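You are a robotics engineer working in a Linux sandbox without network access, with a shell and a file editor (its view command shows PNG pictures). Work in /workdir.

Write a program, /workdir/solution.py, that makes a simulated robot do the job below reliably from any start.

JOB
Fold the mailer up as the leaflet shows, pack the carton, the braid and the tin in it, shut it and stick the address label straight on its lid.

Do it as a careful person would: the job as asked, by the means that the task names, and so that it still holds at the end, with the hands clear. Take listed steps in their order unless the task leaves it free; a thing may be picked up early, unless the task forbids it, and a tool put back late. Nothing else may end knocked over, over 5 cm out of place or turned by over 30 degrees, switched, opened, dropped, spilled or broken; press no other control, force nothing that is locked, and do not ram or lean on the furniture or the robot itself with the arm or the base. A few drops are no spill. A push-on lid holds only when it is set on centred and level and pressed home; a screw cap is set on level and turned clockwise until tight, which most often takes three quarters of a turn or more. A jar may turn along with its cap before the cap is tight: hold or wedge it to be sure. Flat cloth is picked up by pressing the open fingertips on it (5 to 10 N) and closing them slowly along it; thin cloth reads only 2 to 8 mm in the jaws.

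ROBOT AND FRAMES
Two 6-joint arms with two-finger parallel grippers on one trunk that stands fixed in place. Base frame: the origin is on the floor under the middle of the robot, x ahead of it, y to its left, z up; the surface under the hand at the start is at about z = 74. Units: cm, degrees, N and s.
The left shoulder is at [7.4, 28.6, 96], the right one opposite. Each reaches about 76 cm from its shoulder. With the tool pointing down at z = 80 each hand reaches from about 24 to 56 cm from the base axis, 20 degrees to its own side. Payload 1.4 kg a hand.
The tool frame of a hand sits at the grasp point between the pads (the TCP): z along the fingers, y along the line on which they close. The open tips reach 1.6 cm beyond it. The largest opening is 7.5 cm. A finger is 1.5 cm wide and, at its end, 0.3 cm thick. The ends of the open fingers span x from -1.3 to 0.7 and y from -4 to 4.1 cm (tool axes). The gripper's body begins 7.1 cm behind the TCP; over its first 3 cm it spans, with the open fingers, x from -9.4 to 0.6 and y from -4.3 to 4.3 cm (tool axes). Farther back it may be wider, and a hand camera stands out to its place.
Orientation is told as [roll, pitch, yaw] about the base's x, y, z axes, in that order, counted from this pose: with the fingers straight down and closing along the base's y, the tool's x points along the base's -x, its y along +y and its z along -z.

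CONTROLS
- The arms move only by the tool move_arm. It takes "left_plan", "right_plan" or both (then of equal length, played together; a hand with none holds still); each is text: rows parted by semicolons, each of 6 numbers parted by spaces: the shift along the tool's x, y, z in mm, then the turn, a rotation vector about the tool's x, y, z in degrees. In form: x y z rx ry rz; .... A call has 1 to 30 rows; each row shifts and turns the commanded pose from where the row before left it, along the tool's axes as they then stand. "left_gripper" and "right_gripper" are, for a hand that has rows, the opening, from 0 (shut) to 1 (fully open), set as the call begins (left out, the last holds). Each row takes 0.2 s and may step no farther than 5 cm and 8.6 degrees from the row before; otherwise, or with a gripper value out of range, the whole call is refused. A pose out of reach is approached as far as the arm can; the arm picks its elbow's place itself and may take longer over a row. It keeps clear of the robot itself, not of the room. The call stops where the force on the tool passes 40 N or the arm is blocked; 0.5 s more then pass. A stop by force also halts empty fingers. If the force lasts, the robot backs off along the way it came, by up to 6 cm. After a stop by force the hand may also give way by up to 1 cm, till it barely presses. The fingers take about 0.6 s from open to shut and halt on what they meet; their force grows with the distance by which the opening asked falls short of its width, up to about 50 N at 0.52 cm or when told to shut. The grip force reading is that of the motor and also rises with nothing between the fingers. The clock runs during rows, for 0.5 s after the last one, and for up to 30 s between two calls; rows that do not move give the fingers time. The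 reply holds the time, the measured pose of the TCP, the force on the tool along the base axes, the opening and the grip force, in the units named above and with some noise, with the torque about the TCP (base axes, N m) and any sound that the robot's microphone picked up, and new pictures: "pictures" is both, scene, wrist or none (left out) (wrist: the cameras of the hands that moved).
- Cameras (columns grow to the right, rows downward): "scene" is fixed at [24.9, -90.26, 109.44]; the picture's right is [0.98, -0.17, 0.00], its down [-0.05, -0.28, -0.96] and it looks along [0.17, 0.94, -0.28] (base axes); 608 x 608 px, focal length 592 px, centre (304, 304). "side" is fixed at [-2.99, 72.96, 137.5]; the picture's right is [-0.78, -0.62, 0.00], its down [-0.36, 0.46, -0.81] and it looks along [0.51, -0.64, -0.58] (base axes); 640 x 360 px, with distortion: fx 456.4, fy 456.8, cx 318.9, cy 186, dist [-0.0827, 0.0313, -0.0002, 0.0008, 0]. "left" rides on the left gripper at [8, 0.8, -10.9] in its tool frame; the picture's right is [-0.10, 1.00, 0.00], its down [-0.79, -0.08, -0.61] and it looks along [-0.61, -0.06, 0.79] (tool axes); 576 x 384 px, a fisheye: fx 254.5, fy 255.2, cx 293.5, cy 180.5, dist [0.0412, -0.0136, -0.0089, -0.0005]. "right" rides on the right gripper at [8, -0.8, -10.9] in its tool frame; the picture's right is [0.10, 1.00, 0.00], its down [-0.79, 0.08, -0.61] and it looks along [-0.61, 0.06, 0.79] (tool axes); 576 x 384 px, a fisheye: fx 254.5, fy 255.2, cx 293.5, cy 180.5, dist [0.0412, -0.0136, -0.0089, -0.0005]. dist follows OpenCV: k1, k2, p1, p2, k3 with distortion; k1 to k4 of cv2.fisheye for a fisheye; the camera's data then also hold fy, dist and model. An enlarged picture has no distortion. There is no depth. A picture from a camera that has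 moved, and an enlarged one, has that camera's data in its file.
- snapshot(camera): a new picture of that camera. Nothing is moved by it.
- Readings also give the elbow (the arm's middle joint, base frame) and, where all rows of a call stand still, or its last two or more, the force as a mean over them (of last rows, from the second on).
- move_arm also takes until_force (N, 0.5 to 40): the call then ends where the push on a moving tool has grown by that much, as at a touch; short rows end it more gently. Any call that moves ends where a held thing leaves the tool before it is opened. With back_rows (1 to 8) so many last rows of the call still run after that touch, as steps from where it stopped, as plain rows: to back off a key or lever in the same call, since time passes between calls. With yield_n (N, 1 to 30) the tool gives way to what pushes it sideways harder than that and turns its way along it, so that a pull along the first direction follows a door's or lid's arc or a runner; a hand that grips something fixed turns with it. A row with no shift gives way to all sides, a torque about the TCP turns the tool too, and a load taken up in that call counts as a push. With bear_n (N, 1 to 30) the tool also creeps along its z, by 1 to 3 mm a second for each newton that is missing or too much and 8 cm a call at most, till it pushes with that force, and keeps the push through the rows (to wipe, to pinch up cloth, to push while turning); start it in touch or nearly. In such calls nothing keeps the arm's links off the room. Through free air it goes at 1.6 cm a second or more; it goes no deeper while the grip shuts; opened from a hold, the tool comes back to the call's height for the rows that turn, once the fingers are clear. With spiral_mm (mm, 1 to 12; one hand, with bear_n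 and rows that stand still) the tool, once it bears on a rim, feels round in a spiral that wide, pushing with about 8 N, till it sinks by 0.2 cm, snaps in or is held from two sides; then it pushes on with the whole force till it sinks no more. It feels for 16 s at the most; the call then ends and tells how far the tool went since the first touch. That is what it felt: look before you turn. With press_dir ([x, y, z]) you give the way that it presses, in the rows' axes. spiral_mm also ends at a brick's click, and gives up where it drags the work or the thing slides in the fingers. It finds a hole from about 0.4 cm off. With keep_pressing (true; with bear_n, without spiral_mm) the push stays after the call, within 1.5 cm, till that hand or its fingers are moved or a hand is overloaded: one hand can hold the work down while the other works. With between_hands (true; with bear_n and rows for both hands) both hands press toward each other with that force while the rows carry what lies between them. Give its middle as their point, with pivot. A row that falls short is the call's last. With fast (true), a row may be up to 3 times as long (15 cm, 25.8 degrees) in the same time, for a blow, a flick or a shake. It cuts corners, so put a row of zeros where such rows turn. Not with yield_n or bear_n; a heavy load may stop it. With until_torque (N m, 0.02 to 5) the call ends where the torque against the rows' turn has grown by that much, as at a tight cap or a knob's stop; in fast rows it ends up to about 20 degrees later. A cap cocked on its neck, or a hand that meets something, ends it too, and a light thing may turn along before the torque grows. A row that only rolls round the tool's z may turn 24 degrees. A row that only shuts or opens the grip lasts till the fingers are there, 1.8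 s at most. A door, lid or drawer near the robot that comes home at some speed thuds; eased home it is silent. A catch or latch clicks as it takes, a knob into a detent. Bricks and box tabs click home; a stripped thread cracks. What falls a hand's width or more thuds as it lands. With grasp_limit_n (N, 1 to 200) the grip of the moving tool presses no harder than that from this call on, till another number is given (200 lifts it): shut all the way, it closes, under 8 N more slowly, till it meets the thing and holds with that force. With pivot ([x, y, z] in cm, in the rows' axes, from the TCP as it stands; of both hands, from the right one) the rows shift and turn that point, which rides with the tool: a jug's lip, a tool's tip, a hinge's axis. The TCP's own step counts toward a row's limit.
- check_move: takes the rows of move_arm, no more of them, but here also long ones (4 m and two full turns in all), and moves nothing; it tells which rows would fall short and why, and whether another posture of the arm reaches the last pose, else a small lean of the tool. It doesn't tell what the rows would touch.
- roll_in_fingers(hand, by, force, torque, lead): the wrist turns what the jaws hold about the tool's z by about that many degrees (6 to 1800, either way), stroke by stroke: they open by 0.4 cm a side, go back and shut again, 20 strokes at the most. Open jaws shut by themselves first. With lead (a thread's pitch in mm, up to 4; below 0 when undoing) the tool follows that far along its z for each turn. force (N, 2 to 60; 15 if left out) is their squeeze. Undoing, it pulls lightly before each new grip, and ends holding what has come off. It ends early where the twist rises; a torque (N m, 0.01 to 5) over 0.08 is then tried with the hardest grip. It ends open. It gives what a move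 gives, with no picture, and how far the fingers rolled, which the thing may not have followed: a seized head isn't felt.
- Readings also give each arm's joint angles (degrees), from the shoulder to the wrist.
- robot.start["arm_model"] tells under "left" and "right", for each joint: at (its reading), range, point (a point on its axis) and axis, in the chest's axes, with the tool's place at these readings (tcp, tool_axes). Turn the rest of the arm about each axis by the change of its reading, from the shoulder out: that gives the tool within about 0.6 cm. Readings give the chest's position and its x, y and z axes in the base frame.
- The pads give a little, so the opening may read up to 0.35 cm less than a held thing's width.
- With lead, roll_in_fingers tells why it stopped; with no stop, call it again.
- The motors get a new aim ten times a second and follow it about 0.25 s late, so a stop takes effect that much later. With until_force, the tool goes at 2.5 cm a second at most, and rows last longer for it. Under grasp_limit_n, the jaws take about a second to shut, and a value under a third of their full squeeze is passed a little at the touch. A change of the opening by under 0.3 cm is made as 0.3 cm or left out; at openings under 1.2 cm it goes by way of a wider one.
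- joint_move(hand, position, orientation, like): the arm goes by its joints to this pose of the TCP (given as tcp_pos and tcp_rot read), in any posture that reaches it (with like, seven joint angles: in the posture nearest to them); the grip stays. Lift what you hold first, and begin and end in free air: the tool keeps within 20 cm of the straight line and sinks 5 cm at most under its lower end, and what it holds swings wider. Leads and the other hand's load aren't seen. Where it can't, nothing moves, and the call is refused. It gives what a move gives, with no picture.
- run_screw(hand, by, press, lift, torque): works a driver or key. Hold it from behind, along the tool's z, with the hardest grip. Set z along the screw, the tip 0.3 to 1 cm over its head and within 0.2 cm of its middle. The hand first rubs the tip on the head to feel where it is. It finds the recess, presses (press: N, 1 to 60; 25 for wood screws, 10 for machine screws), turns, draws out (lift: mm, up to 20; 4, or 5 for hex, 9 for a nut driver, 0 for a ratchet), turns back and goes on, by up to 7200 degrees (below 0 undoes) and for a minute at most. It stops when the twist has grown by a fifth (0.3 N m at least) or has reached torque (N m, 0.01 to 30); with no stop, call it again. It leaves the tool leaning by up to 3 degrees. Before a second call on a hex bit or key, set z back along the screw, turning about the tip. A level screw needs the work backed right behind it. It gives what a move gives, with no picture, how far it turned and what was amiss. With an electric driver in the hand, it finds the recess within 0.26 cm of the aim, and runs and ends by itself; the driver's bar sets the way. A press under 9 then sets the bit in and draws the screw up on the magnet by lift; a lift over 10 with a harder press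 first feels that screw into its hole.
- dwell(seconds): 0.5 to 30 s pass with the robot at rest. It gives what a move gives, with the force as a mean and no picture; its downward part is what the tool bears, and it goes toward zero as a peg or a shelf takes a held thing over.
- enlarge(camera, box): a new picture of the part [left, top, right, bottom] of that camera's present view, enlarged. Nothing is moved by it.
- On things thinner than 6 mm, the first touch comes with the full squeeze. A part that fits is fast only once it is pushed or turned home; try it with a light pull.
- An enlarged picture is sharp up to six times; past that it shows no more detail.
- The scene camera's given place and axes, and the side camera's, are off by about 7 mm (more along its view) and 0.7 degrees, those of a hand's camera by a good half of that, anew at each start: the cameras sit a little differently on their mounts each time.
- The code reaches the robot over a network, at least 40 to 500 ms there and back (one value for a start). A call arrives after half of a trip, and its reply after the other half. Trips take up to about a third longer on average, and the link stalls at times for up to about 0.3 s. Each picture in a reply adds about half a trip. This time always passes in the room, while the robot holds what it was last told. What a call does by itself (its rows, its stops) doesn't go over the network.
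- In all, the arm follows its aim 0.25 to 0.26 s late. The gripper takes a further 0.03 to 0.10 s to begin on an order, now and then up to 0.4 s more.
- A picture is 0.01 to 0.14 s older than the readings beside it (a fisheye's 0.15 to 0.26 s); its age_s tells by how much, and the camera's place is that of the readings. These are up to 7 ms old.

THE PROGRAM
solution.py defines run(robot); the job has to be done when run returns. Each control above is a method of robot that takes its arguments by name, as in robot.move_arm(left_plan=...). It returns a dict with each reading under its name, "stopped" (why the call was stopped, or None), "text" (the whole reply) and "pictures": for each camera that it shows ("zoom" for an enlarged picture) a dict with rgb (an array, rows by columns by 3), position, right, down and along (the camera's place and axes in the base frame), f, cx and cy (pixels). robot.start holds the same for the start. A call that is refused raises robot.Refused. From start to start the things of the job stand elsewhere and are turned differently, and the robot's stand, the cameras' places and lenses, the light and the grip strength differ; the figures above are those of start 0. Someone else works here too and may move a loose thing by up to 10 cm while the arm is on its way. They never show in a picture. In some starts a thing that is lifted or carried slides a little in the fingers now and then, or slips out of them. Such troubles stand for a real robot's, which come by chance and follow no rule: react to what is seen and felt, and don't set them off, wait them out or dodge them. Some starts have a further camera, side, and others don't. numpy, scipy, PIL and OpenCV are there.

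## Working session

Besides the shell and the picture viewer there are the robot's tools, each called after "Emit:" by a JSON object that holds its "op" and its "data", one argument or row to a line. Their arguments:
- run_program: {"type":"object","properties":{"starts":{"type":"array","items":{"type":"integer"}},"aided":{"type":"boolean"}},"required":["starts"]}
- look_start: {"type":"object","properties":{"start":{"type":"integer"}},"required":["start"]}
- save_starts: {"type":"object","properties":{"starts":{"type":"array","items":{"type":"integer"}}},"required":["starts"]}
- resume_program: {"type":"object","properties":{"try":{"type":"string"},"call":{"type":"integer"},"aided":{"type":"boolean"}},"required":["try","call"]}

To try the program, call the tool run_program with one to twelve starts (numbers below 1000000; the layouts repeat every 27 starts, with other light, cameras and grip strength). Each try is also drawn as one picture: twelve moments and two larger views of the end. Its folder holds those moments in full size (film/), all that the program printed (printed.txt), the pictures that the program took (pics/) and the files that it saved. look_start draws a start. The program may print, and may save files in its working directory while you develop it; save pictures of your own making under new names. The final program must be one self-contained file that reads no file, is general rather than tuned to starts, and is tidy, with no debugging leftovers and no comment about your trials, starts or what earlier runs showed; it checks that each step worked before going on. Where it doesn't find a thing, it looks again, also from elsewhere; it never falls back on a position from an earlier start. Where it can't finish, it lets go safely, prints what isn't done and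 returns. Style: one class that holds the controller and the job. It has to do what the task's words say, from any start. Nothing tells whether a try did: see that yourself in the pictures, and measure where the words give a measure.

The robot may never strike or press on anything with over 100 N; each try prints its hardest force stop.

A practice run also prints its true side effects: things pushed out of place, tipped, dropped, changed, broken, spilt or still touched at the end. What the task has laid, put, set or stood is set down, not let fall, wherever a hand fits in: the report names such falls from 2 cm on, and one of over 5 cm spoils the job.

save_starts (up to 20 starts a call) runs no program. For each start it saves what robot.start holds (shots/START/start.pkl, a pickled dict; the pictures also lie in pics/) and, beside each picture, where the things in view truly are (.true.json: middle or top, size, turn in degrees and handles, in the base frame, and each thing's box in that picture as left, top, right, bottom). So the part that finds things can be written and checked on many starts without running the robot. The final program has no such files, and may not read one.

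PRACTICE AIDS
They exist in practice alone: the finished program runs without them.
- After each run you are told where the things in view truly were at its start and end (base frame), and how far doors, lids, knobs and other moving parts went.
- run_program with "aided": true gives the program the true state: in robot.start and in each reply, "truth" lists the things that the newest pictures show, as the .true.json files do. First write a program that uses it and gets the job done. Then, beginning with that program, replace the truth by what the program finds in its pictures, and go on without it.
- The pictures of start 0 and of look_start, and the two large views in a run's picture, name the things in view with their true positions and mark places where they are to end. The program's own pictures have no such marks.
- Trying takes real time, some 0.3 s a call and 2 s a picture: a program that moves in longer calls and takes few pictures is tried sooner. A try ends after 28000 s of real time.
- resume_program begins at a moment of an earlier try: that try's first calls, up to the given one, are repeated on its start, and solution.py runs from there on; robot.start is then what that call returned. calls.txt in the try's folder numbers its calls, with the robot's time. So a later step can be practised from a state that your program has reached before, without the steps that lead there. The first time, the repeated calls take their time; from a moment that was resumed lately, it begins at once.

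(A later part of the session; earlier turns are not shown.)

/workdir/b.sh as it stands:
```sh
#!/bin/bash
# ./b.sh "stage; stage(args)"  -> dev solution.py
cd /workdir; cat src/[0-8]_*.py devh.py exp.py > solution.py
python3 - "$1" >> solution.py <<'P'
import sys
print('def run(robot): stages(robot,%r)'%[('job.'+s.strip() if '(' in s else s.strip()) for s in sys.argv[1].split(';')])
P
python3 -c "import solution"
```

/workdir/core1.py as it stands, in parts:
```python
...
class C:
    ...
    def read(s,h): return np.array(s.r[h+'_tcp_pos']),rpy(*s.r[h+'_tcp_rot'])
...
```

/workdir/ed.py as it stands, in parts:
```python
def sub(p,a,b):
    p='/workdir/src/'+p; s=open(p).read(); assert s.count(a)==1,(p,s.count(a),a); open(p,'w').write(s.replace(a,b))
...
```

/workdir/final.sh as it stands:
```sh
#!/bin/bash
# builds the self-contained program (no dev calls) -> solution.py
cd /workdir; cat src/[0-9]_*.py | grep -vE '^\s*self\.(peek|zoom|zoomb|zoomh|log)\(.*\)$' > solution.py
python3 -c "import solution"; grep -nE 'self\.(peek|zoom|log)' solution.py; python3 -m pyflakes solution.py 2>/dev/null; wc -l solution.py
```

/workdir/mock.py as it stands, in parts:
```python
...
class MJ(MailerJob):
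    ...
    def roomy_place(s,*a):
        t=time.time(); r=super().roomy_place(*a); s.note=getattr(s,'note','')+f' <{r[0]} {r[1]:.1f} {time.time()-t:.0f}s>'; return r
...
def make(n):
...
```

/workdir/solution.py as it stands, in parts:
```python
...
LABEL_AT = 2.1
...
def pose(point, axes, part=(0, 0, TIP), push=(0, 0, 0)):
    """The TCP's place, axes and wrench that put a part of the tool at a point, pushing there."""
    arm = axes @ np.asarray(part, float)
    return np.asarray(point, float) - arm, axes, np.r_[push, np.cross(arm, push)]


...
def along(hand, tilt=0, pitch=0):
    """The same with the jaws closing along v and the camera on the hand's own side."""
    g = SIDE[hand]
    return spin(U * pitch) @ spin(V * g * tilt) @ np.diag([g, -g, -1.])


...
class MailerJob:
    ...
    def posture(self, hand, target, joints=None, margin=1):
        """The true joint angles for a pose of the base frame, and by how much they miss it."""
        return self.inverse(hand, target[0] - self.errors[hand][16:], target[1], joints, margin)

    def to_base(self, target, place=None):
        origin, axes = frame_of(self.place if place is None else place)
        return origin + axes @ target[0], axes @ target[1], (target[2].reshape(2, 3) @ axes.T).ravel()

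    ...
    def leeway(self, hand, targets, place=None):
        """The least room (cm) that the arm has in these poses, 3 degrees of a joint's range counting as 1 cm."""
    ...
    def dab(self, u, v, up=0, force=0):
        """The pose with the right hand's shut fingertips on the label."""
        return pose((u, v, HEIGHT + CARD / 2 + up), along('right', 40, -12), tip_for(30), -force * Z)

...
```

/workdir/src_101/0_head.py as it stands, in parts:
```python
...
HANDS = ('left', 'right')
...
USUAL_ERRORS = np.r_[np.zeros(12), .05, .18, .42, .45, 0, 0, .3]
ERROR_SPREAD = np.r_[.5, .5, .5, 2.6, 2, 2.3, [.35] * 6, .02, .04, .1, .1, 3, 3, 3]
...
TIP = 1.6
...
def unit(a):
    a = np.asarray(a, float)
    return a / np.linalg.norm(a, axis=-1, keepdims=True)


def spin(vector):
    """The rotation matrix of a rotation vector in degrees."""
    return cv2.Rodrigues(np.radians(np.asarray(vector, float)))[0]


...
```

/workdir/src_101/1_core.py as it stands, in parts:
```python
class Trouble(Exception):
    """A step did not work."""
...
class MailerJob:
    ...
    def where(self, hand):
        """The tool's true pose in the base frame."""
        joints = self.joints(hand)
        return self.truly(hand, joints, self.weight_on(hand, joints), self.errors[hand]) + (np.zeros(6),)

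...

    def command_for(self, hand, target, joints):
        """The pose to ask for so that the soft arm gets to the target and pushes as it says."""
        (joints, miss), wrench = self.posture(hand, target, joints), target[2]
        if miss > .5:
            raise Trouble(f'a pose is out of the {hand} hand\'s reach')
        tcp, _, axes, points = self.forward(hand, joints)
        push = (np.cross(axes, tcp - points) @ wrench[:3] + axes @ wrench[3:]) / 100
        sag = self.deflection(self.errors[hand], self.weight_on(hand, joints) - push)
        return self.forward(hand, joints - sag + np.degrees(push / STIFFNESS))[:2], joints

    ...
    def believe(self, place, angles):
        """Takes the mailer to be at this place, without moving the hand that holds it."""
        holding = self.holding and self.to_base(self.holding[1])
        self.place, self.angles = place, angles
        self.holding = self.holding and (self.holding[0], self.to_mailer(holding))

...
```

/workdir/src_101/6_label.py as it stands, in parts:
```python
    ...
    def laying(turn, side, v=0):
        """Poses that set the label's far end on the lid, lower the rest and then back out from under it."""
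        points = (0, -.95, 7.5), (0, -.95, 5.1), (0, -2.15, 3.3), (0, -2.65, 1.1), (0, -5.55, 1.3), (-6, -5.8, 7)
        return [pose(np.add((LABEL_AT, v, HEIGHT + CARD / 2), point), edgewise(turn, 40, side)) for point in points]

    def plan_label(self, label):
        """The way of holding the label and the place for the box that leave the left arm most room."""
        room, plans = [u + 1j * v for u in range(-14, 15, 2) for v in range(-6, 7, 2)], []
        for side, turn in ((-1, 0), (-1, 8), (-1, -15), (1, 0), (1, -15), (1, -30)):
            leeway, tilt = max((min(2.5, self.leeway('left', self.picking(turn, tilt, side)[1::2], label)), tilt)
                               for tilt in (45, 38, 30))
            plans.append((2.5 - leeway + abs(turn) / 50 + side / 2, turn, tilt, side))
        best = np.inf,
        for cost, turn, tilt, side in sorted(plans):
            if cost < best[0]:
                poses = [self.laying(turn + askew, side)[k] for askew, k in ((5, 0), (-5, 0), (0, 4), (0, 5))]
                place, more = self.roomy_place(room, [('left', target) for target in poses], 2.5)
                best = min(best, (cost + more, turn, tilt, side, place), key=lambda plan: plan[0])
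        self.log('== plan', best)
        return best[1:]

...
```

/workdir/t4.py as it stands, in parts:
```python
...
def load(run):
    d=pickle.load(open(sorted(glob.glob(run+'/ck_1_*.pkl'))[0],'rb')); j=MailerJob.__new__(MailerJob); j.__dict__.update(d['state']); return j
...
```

```bash
cd /workdir; export OMP_NUM_THREADS=1 OPENBLAS_NUM_THREADS=1; sed -n 1,175p src/0_head.py
```

```text
"""Folds a roll-end mailer, packs three things in it, shuts it and labels it.

Units are cm, degrees and N. Most poses are given in the mailer's frame: u to the right along
its length, v toward the lid, z up from the table.
"""
import re
from contextlib import contextmanager, suppress

import cv2
import numpy as np
from scipy import ndimage
from scipy.optimize import least_squares
from scipy.spatial.transform import Rotation

HANDS = ('left', 'right')
SIDE = {'left': -1, 'right': 1}
OTHER = {'left': 'right', 'right': 'left'}
U, V, Z = np.eye(3)
TABLE = 74.0
CARD = 0.3

# The arms: the joints that move, their stiffness (N m/rad), and what is expected of their errors
# (six joint offsets, the camera mount's shift and turn, the sag of four joints, a shift of the whole).
# The fingertips are truest in the home posture, straight ahead of the shoulder.
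JOINTS = [0, 1, 3, 4, 5, 6]
STIFFNESS = np.array([200, 250, 200, 18, 14, 12.])
USUAL_ERRORS = np.r_[np.zeros(12), .05, .18, .42, .45, 0, 0, .3]
ERROR_SPREAD = np.r_[.5, .5, .5, 2.6, 2, 2.3, [.35] * 6, .02, .04, .1, .1, 3, 3, 3]
HOME_SPREAD = .25
OPENING = 7.5
BOTH_OPEN, BOTH_SHUT = dict.fromkeys(HANDS, OPENING), dict.fromkeys(HANDS, 0)
TIP = 1.6
# Balls (tool x, y, z and radius) that stand for the hand behind its fingers, and the robot's own beam.
HAND_BALLS = np.array([(8.5, 0, -12, 2.4), (-4.4, 0, -12, 3), (-4.4, 0, -17, 3.2)]
                      + [(x, y, -7.5, 1.6) for x in (-8.4, -.3) for y in (-3.2, 3.2)])
BEAM = np.array([0, 0, 85.75]), np.array([15.5, 60, 3.75])
# Edges of an open finger as its camera sees them: two ends, the way out, points along it.
FINGER_EDGES = [((-1.01, 3.75, 1), (-3.2, 3.75, -2.2), (0, -1, 0), 10),
                ((.7, 4, 1.2), (.7, 4.375, -.9), (0, 1, 0), 7),
                ((.7, 4.648, -1.8), (.7, 5.77, -4.5), (0, 1, 0), 7),
                ((.7, 3.85, 1.33), (.7, 3.95, 1.33), (0, 0, 1), 3)]

# The mailer's creases and its height when folded.
WALL, EAR, OUTER, LID, WING, TUCK = 5.15, 9.0, 9.33, 12.41, 8.19, 22.33
HEIGHT = 7.46
# Blocks (middle and half size) that stand for the open box: its body, its lid with the wings, and the tuck.
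OPEN_BOX = np.array([[(0, 0, 3.8), (9.5, 5.3, 3.8)], [(0, 5.2, 12), (14.5, .3, 4.5)], [(0, 5.2, 20), (8, .3, 4)]])

# The label's size, how far from its end it is pinched, and the height at which the feeder holds it out.
LABEL = np.array([6, 8.5])
LABEL_GRIP = 1.3
LABEL_AT = 2.1
FEEDER = 7.5

# The goods: the coloured part's width, its length on top and the length that shows at its foot;
# mixes of red, green and blue that are high on it, and how high at least.
GOODS = {'carton': (np.array([4.8, 7.5, 7.5]), [(-1, 2, -1)], .085),
         'braid': (np.array([4.8, 6.2, 4.2]), [(1, 0, -1), (0, 2, -2)], .1),
         'tin': (np.array([5.1, 5.1, 5.1]), [(1, -2, 1)], .12)}
LENGTH = {'carton': 7.5, 'braid': 8.5, 'tin': 5.1}
THICK = 1.6
TRAY = .4


def cutting_pattern():
    """Each panel's parent, a point on its crease, the crease's axis and its outline when flat."""
    def whole(half):
        return half + [(-u, v) for u, v in half[::-1]]

    ear = [(9, 5.45), (13.4, 5.45), (13.65, 5.7), (13.65, 10.7), (11, 12.15), (9, 12.2)]
    panels = {
        'base': (None, (0, 0), U, whole([(9.33, -5.15), (9.33, 5.15)])),
        'front': ('base', (0, -WALL), -U, whole([(9, -5.15), (9, -12.4), (1.1, -12.4), (.95, -11.85),
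                                                 (.4, -11.42)])),
        'back': ('base', (0, WALL), U, whole([(9, 5.15), (9, 12.41)])),
        'lid': ('back', (0, LID), U, whole([(8.19, 12.41), (8.19, 22.33)])),
        'tuck': ('lid', (0, TUCK), U, whole([(7.7, 22.33), (7.7, 27), (7.45, 28), (6.7, 28.75), (5.7, 29)]))}
    for hand, g in SIDE.items():
        for name, parent, crease, outline in (
                ('front ear', 'front', EAR, [(u, -v) for u, v in ear]),
                ('back ear', 'back', EAR, ear),
                ('outer', 'base', OUTER, [(9.33, -5.3), (16.64, -5.3), (16.64, 5.3), (9.33, 5.3)]),
                ('top', f'{hand} outer', 16.64, [(16.64, -4.9), (17.3, -4.9), (17.3, 4.9), (16.64, 4.9)]),
                ('inner', f'{hand} top', 17.3, [(17.3, -4.9), (24.3, -4.65), (24.3, -.9), (24.6, -.8),
                                                (24.6, .8), (24.3, .9), (24.3, 4.65), (17.3, 4.9)]),
                ('wing', 'lid', WING, [(8.19, 12.6), (9.6, 12.85), (11, 13.5), (12.7, 14.9), (14.45, 16.8),
                                       (14.45, 19.5), (8.19, 21.5)])):
            panels[f'{hand} {name}'] = (parent, (g * crease, 0), -g * V, [(g * u, v) for u, v in outline])
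    return panels


PANELS = cutting_pattern()


# ---------------------------------------------------------------- geometry

def unit(a):
    a = np.asarray(a, float)
    return a / np.linalg.norm(a, axis=-1, keepdims=True)


def spin(vector):
    """The rotation matrix of a rotation vector in degrees."""
    return cv2.Rodrigues(np.radians(np.asarray(vector, float)))[0]


def spin_of(matrix):
    return Rotation.from_matrix(matrix).as_rotvec(degrees=True)


def cos(angle):
    return np.cos(np.radians(angle))


def sin(angle):
    return np.sin(np.radians(angle))


def grid(*values):
    """All combinations of these values, one in each row."""
    return np.stack(np.meshgrid(*values), -1).reshape(-1, len(values))


def frame_of(place):
    """Origin and axes of a frame that lies on the table at (x, y, yaw)."""
    return np.array([place[0], place[1], TABLE]), spin(Z * place[2])


def pose(point, axes, part=(0, 0, TIP), push=(0, 0, 0)):
    """The TCP's place, axes and wrench that put a part of the tool at a point, pushing there."""
    arm = axes @ np.asarray(part, float)
    return np.asarray(point, float) - arm, axes, np.r_[push, np.cross(arm, push)]


def across(hand, tilt=0, pitch=0):
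    """Tool axes with the jaws closing along u, the wrist leaning to its own side and to the robot."""
    return spin(V * SIDE[hand] * tilt) @ spin(U * pitch) @ np.array([[0, -1, 0], [-1, 0, 0], [0, 0, -1.]])


def along(hand, tilt=0, pitch=0):
    """The same with the jaws closing along v and the camera on the hand's own side."""
    g = SIDE[hand]
    return spin(U * pitch) @ spin(V * g * tilt) @ np.diag([g, -g, -1.])


def edgewise(turn, tilt, side):
    """Tool axes with one jaw over the other, pointing along v but turned aside and tilted down."""
    return spin(-U * tilt) @ spin(Z * turn) @ np.array([side * U, -side * Z, V]).T


def tip_for(pitch):
    """The corner of the shut fingertips that is lowest when the hand is pitched back."""
    return np.array([.7 * np.clip(pitch / 5, 0, 1), 0, TIP])


def arc(crease, out, upright, gap, corner=0):
    """Gives poses in which the outer finger's pad works on a flap, at an angle and a radius from its crease.

    The flap lies along `out`; `upright` are the tool's axes with the jaws closing that way.
    """
    crease, out = np.asarray(crease, float), np.asarray(out, float)

    def at(angle, radius, tilt, inward=0, onward=0, down=0, up=0, gap=gap):
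        ray, ahead = out * cos(angle) + Z * sin(angle), Z * cos(angle) - out * sin(angle)
        return pose(crease + radius * ray + up * Z, spin(np.cross(Z, out) * tilt) @ upright,
                    (corner, np.sign(upright[:, 1] @ out) * gap / 2, TIP), onward * ahead - inward * ray - down * Z)
    return at


def lifted(target, shift):
    return target[0] + shift, target[1], np.zeros(6)


def raised_to(target, height):
    """A pose of the base frame, lifted if need be to this height over the table."""
```

```bash
cd /workdir; export OMP_NUM_THREADS=1 OPENBLAS_NUM_THREADS=1; ./b.sh "$(cat stages1.txt)"; cat > t13.py <<'P'
from mock import *
j=make(2)
print(j.arms['right']['range'].T)
for place in ([40.9,5.4,-98],[41.3,4.4,-85],[41.7,4.2,-99],[43.5,-1.9,-110],[40,0,-90]):
    j.place=np.array(place,float); print(place)
    for name,t in (('beside',pose((13,3,12),along('right',40))),('dab3',j.dab(LABEL_AT,2.8,3)),('dab',j.dab(LABEL_AT,2.8)),('far',j.dab(LABEL_AT-1.5,3.6,1)),('near',j.dab(LABEL_AT+1.5,-3.6)),('up',j.dab(LABEL_AT,0,6))):
        q,m=j.posture('right',j.to_base(t),None,1); print('  ',name,q.round(0),round(m,2),round(j.leeway('right',[t]),2))
P
python3 t13.py; cp final_102.py solution.py
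```

```text
[[-148.  -88.    2.  -88.    2. -118.]
 [ 173.  118.  175.   88.  178.  118.]]
[40.9, 5.4, -98]
   beside [ 22.  22. 107.  28.  56. -53.] 0.0 16.05
   dab3 [ 32.  43.  77.  39.  53. -39.] 0.0 15.0
   dab [ 32.  45.  80.  33.  53. -39.] 0.0 12.0
   far [ 33.  48.  73.  37.  54. -38.] 0.0 13.0
   near [ 36.  33. 102.  21.  55. -34.] 0.0 12.0
   up [ 34.  36.  82.  39.  54. -36.] 0.0 16.34
[41.3, 4.4, -85]
   beside [ 18.  35.  88.  47.  51. -73.] 0.0 13.75
   dab3 [ 31.  53.  59.  58.  50. -56.] 0.0 9.89
   dab [ 31.  55.  62.  53.  50. -56.] 0.0 11.73
   far [ 32.  58.  54.  57.  50. -55.] 0.0 10.33
   near [ 32.  39.  90.  39.  50. -54.] 0.0 12.0
   up [ 32.  44.  67.  57.  50. -54.] 0.0 10.33
[41.7, 4.2, -99]
   beside [ 20.  22. 107.  28.  56. -54.] 0.0 16.05
   dab3 [ 30.  43.  78.  39.  53. -40.] 0.0 15.0
   dab [ 30.  45.  81.  34.  53. -40.] 0.0 12.0
   far [ 31.  48.  73.  38.  53. -39.] 0.0 13.0
   near [ 34.  33. 102.  22.  55. -35.] 0.0 12.0
   up [ 32.  36.  83.  39.  54. -37.] 0.0 16.2
[43.5, -1.9, -110]
   beside [ 12.  15. 118.  23.  57. -51.] 0.0 16.05
   dab3 [ 22.  35.  91.  31.  54. -36.] 0.0 15.0
   dab [ 22.  38.  94.  25.  54. -36.] 0.0 12.0
   far [ 23.  40.  88.  29.  55. -35.] 0.0 13.0
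   near [ 27.  27. 112.  15.  56. -30.] 0.0 12.0
   up [ 25.  28.  95.  32.  55. -33.] 0.0 17.83
[40, 0, -90]
   beside [ 13.  26. 101.  42.  51. -73.] 0.0 15.0
   dab3 [ 26.  42.  79.  49.  50. -55.] 0.0 13.12
   dab [ 26.  44.  82.  43.  50. -55.] 0.0 12.0
   far [ 28.  46.  76.  46.  50. -54.] 0.0 13.0
   near [ 29.  31. 104.  32.  50. -52.] 0.0 12.0
   up [ 28.  34.  85.  49.  50. -53.] 0.0 13.0
```

```bash
cd /workdir; cat > solution.py <<'P'
def run(robot):
    s=robot.start
    for k,v in s.items():
        if k not in('pictures','arm_model'): print(k,v)
P
ls runs/102_start1028 runs/102_start1028/pics | tail -20
```

```text
315_right.json
315_right.png
324_left.json
324_left.png
325_right.json
325_right.png
347_right.json
347_right.png
361_left.json
361_left.png
363_right.json
363_right.png
366_left.json
366_left.png
368_left.json
368_left.png
375_right.json
375_right.png
378_right.json
378_right.png
```

Emit:
{"op": "resume_program", "data": {
  "try": "102_start1028",
  "call": 332
}}

```text
start 1028: the program ran to its end; ended at 709 s after 0 calls; force stops 0; side effects: parcel label is still touched; picture: runs/103_start1028/film.png
truly, at the start (base frame, cm): mailer middle [39.3, 2.9, 74.1], turned -25.0 degrees; carton middle [33.9, -24.0, 75.2], turned -113.0 degrees; mailer inside top [39.5, 3.2, 74.3], turned -25.0 degrees; braid middle [41.3, -27.5, 75.2], turned -120.0 degrees; tin middle [48.8, -31.1, 75.2], turned -108.0 degrees; address label middle [38.7, 43.0, 81.5], turned -68.0 degrees; mailer left outer wall middle [27.6, 8.4, 74.1], turned to -0.0 degrees (shut 90.0, open 0.0); mailer left back ear middle [32.8, 15.5, 74.1], turned to 0.0 degrees (shut 90.0, open 0.0); mailer left wall top middle [24.0, 10.2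, 74.1], turned to 0.0 degrees (shut 90.0, open 0.0); mailer left front ear middle [25.4, -0.1, 74.1], turned to -0.0 degrees (shut 90.0, open 0.0); mailer back wall middle [43.1, 10.8, 74.1], turned to -0.0 degrees (shut 90.0, open 0.0); mailer front wall middle [35.5, -5.0, 74.1], turned to 0.0 degrees (shut 90.0, open 0.0); mailer left inner wall middle [20.4, 11.8, 74.1], turned to 0.0 degrees (shut 90.0, open 0.0); mailer left lid wing middle [36.9, 23.2, 74.1], turned to 0.0 degrees (shut 90.0, open 0.0); mailer lid middle [46.8, 18.6, 74.1], turned to -0.0 degrees (shut 90.0, open 0.0); mailer right back ear middle [53.2, 5.9, 74.1], turned to 0.0 degrees (shut 90.0, open 0.0)
truly, at the end (base frame, cm): mailer middle [44.2, 5.8, 74.1], turned -84.0 degrees; carton middle [44.5, 8.6, 75.1], turned -173.0 degrees; mailer inside top [44.6, 5.8, 74.3], turned -84.0 degrees; braid middle [44.7, 2.6, 75.1], turned -174.0 degrees; tin middle [44.4, 8.5, 76.7], turned -111.0 degrees; address label middle [45.4, 4.1, 82.7], turned -85.0 degrees; mailer lid middle [44.3, 5.8, 81.2], turned to 91.5 degrees (shut 90.0, open 0.0); mailer tuck flap middle [39.4, 5.2, 77.7], turned to 88.1 degrees (shut 90.0, open 0.0); mailer front wall middle [39.1, 5.2, 77.8], turned to 89.3 degrees (shut 90.0, open 0.0); mailer right wall top middle [45.2, -3.2, 81.5], turned to 88.8 degrees (shut 90.0, open 0.0); mailer right lid wing middle [45.3, -1.7, 78.6], turned to 103.0 degrees (shut 90.0, open 0.0); mailer right front ear middle [42.3, -3.5, 77.7], turned to 89.5 degrees (shut 90.0, open 0.0); mailer right inner wall middle [45.2, -2.8, 77.9], turned to 90.6 degrees (shut 90.0, open 0.0); mailer right outer wall middle [45.3, -3.5, 77.8], turned to 89.6 degrees (shut 90.0,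 open 0.0); mailer back wall middle [49.3, 6.3, 77.8], turned to 91.0 degrees (shut 90.0, open 0.0); mailer right back ear middle [48.0, -2.9, 77.6], turned to 89.5 degrees (shut 90.0, open 0.0)
truly, parts that move: mailer left outer wall turns from 90 (shut) to 0 (open) degrees: -0 at the start, -0 to 90.4 on the way, 89.6 at the end; mailer left back ear turns from 90 (shut) to 0 (open) degrees: 0 at the start, 0 to 172 on the way, 89.5 at the end; mailer left wall top turns from 90 (shut) to 0 (open) degrees: 0 at the start, 0 to 99 on the way, 87.4 at the end; mailer left front ear turns from 90 (shut) to 0 (open) degrees: -0 at the start, -27.9 to 172 on the way, 89.5 at the end; mailer back wall turns from 90 (shut) to 0 (open) degrees: -0 at the start, -0 to 91.1 on the way, 91 at the end; mailer front wall turns from 90 (shut) to 0 (open) degrees: 0 at the start, 0 to 147.2 on the way, 89.3 at the end; mailer left inner wall turns from 90 (shut) to 0 (open) degrees: 0 at the start, 0 to 109.8 on the way, 92 at the end; mailer left lid wing turns from 90 (shut) to 0 (open) degrees: 0 at the start, -0.2 to 172 on the way, 103.2 at the end
stopped None
text t: 708.7
left_tcp_pos: [41.68, 3.25, 83.93]
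left_tcp_rot: [49.4, 5.6, -81.2]
left_force: [1.3, 0.7, 1.9]
left_torque: [-0.02, 0.04, -0.1]
left_finger_gap: 0.07
left_grasp_force: 0.1
left_joint angles: [54.8, 39.3, 0.0, 101.9, 15.3, 135.1, -38.8]
left_elbow: [16.81, 14.69, 116.4]
right_tcp_pos: [49.19, -8.59, 87.01]
right_tcp_rot: [2.5, -40.6, 95.8]
right_force: [4.3, 1.2, -0.6]
right_torque: [-0.04, 0.0, -0.02]
right_finger_gap: 0.0
right_grasp_force: 44.4
right_joint angles: [17.5, 46.5, 0.0, 67.2, 59.7, 49.7, -76.8]
right_elbow: [26.2, -23.6, 114.2]
left joints allow a turn about the tool's z of: [80.0, -160.0]
chest position: [0.01, -0.01, 96.0]
chest axes: [[1.0, 0.0, 0.0], [0.0, 1.0, 0.0], [0.0, 0.0, 1.0]]
t 708.7
left_tcp_pos [41.68, 3.25, 83.93]
left_tcp_rot [49.4, 5.6, -81.2]
left_force [1.3, 0.7, 1.9]
left_torque [-0.02, 0.04, -0.1]
left_finger_gap 0.07
left_grasp_force 0.1
left_joint angles [54.8, 39.3, 0.0, 101.9, 15.3, 135.1, -38.8]
left_elbow [16.81, 14.69, 116.4]
right_tcp_pos [49.19, -8.59, 87.01]
right_tcp_rot [2.5, -40.6, 95.8]
right_force [4.3, 1.2, -0.6]
right_torque [-0.04, 0.0, -0.02]
right_finger_gap 0.0
right_grasp_force 44.4
right_joint angles [17.5, 46.5, 0.0, 67.2, 59.7, 49.7, -76.8]
right_elbow [26.2, -23.6, 114.2]
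left joints allow a turn about the tool's z of [80.0, -160.0]
chest position [0.01, -0.01, 96.0]
chest axes [[1.0, 0.0, 0.0], [0.0, 1.0, 0.0], [0.0, 0.0, 1.0]]
```

```bash
cd /workdir; cp final_102.py solution.py
```

```text
(no output)
```

```bash
cd /workdir; export OMP_NUM_THREADS=1 OPENBLAS_NUM_THREADS=1; ./b.sh "$(cat stages1.txt)"; cat > t13.py <<'P'
from mock import *
j=make(2)
for place in ([44.2,5.8,-84],[43,5.8,-84],[44.2,2,-84],[46,8,-90],[45,6,-100]):
    j.place=np.array(place,float); print(place)
    for name,t in (('dab3',j.dab(LABEL_AT,2.8,3)),('far',j.dab(LABEL_AT-1.5,3.6,1)),('up',j.dab(LABEL_AT,0,6))):
        q,m=j.posture('right',j.to_base(t),None,1); print('  ',name,q.round(0),round(m,2),round(j.leeway('right',[t]),2))
    j.errors['right'][3]=5
    t=j.dab(LABEL_AT,2.8,3)
    print('   from joints', j.posture('right',j.to_base(t),np.array([17.5,46.5,67.2,59.7,49.7,-76.8])))
    j.errors['right'][3]=0
P
python3 t13.py; cp final_102.py solution.py; python3 - <<'P'
import json
for f in ('375_right','378_right'):
    print(json.load(open(f'/workdir/runs/102_start1028/pics/{f}.json')))
P
```

```text
[44.2, 5.8, -84]
   dab3 [ 30.  68.  29.  74.  49. -58.] 0.0 4.83
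   far [ 31.  78.  14.  77.  50. -56.] 0.18 -0.18
   up [ 32.  55.  47.  67.  50. -56.] 0.0 6.95
   from joints (array([ 30.28,  68.39,  29.05,  73.53,  49.35, -57.97]), np.float64(0.001409173854852419))
[43, 5.8, -84]
   dab3 [ 31.  62.  42.  67.  49. -57.] 0.0 7.08
   far [ 32.  68.  34.  67.  50. -56.] 0.0 6.86
   up [ 32.  51.  55.  63.  50. -55.] 0.0 8.27
   from joints (array([ 30.95,  61.89,  41.75,  66.76,  49.46, -57.11]), np.float64(0.0008197981035945648))
[44.2, 2, -84]
   dab3 [ 27.  61.  44.  69.  49. -63.] 0.0 6.2
   far [ 28.  66.  38.  69.  49. -61.] 0.0 6.36
   up [ 28.  50.  57.  66.  49. -61.] 0.0 7.25
   from joints (array([ 26.59,  60.53,  44.22,  69.38,  48.87, -62.81]), np.float64(0.00484958319426154))
[46, 8, -90]
   dab3 [ 31.  76.  14.  75.  51. -49.] 0.13 -0.13
   far [ 32.  84.   3.  77.  51. -48.] 1.08 -1.06
   up [ 33.  59.  41.  64.  51. -47.] 0.0 7.93
   from joints (array([ 31.21,  76.2 ,  13.76,  74.95,  50.8 , -48.94]), np.float64(0.12773411951640296))
[45, 6, -100]
   dab3 [ 30.  52.  62.  45.  54. -39.] 0.0 14.22
   far [ 31.  57.  56.  45.  54. -38.] 0.0 13.0
   up [ 32.  44.  68.  45.  54. -36.] 0.0 14.45
   from joints (array([ 29.99,  51.8 ,  61.63,  45.34,  53.5 , -38.55]), np.float64(0.00020288549399779892))
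{'position': [33.13, -11.79, 100.86], 'right': [-0.2434, 0.9699, -0.0134], 'down': [0.6683, 0.1777, 0.7224], 'along': [0.7029, 0.1668, -0.6914], 'f': 254.5, 'cx': 293.5, 'cy': 180.5, 'fy': 255.2, 'dist': [0.0412, -0.0136, -0.0089, -0.0005], 'model': 'fisheye', 'age_s': 0.201}
{'position': [53.13, -18.14, 98.58], 'right': [-0.9719, -0.2249, -0.0693], 'down': [-0.1865, 0.5566, 0.8096], 'along': [-0.1435, 0.7998, -0.5828], 'f': 254.5, 'cx': 293.5, 'cy': 180.5, 'fy': 255.2, 'dist': [0.0412, -0.0136, -0.0089, -0.0005], 'model': 'fisheye', 'age_s': 0.209}
```

```bash
cd /workdir; export OMP_NUM_THREADS=1 OPENBLAS_NUM_THREADS=1; python3 - <<'P'
from ed import *
sub('1_core.py', '''    def command_for(self, hand, target, joints):
        """The pose to ask for so that the soft arm gets to the target and pushes as it says."""
        (joints, miss), wrench = self.posture(hand, target, joints), target[2]
        if miss > .5:
            raise Trouble(f'a pose is out of the {hand} hand\\'s reach')
''', '''    def nearest_posture(self, hand, target, joints):
        """The joint angles for a pose; where that is just out of reach, the tool leans about its fingertips."""
        tip = target[0] + TIP * target[1][:, 2]
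        lean = unit(np.cross(Z, self.arms[hand]['points'][0] - tip))
        for tilt in (0, 2, -2, 4, -4, 7, -7, 10, -10):
            found, miss = self.posture(hand, pose(tip, spin(lean * tilt) @ target[1]), joints)
            if miss < .3:
                return found
        raise Trouble(f'a pose is out of the {hand} hand\\'s reach')

    def command_for(self, hand, target, joints):
        """The pose to ask for so that the soft arm gets to the target and pushes as it says."""
        joints, wrench = self.nearest_posture(hand, target, joints), target[2]
''')
sub('6_label.py', '''                poses = [self.laying(turn + askew, side)[k] for askew, k in ((5, 0), (-5, 0), (0, 4), (0, 5))]
                place, more = self.roomy_place(room, [('left', target) for target in poses], 2.5)
''', '''                poses = [('left', self.laying(turn + by, side)[k]) for by, k in ((5, 0), (-5, 0), (0, 4), (0, 5))]
                place, more = self.roomy_place(room, poses + [('right', self.dab(LABEL_AT - 2, 5))], 2.5)
''')
sub('6_label.py', 'that leave the left arm most room', 'that leave the arms most room')
P
./b.sh "$(cat stages1.txt)"; cat > mc.py <<'P'
"""Monte-Carlo of reach in the kinematic mock"""
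from mock import *
import collections
names=[x.strip() for x in open('stages1.txt').read().strip().split(';')][1:]
def one(seed):
    rng=np.random.default_rng(seed); j=make(seed%27); leans=collections.Counter()
    for h in HANDS: j.errors[h]=USUAL_ERRORS+rng.normal(size=19)*np.r_[ERROR_SPREAD[:16],.4,.4,.3]
    j.aim={h:j.where(h) for h in HANDS}
    def drift(k=1): j.believe(j.place+k*rng.normal(size=3)*[.5,.5,1.3],j.angles)
    look,meas,near=j.look,j.measure,j.nearest_posture
    j.look=lambda *a,**k:(drift(),look(*a,**k))[1]
    j.measure=lambda *a,**k:(drift(.6),meas(*a,**k))[1]
    j.locate=lambda *a,**k:drift(1.5)
    def np_(h,t,q):
        if j.posture(h,t,q)[1]>=.3: leans[h[0]+':'+[f'{f.name}:{f.lineno}' for f in traceback.extract_stack() if f.filename=='<string>' and f.name not in('go','move','work','<module>','drive','plan','command_for','<dictcomp>')][-1]]+=1
        return near(h,t,q)
    j.nearest_posture=np_
    o=f'{seed}'
    for name in names:
        try: exec('j.'+name+('' if '(' in name else '()'))
        except Trouble as e: o+=f' FAIL [{name}] {j.place.round(1)} '+str(e)+' '+' '.join(f'{f.name}:{f.lineno}' for f in traceback.extract_tb(e.__traceback__)[2:-4]); break
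        j.robot.trace=[]
    return o+' '+str(dict(leans) or '')
if __name__=='__main__':
    for s in eval(sys.argv[1]):
        t=time.time(); print(one(s),'%.0fs'%(time.time()-t),flush=True)
P
timeout 560 python3 mc.py "range(27)"
```

```text
0  10s
1  8s
2  8s
3  10s
4  8s
5  10s
6  9s
7  8s
8  9s
9  8s
10  11s
11  8s
12  8s
13  10s
14  7s
15  9s
16  9s
17  10s
18  11s
19  11s
20  10s
21  11s
22  8s
23  8s
24  8s
25  8s
26  13s
```

```bash
cd /workdir; export OMP_NUM_THREADS=1 OPENBLAS_NUM_THREADS=1; grep -v -E 'move_arm$|snapshot$|dwell$' runs/102_start1029/calls.txt | head; timeout 570 python3 mc.py "range(27,90)" | grep -vE '^[0-9]+  [0-9]+s$'
```

```text
(no output)
```

```bash
cd /workdir; export OMP_NUM_THREADS=1 OPENBLAS_NUM_THREADS=1; timeout 570 python3 mc.py "range(90,150)" | grep -vE '^[0-9]+  [0-9]+s$'
```

```text
(no output)
```

```bash
cd /workdir; ./final.sh; cp solution.py final_104.py; cp -r src src_104; ./b.sh "$(cat stages1.txt)"
```

```text
1893 solution.py
```

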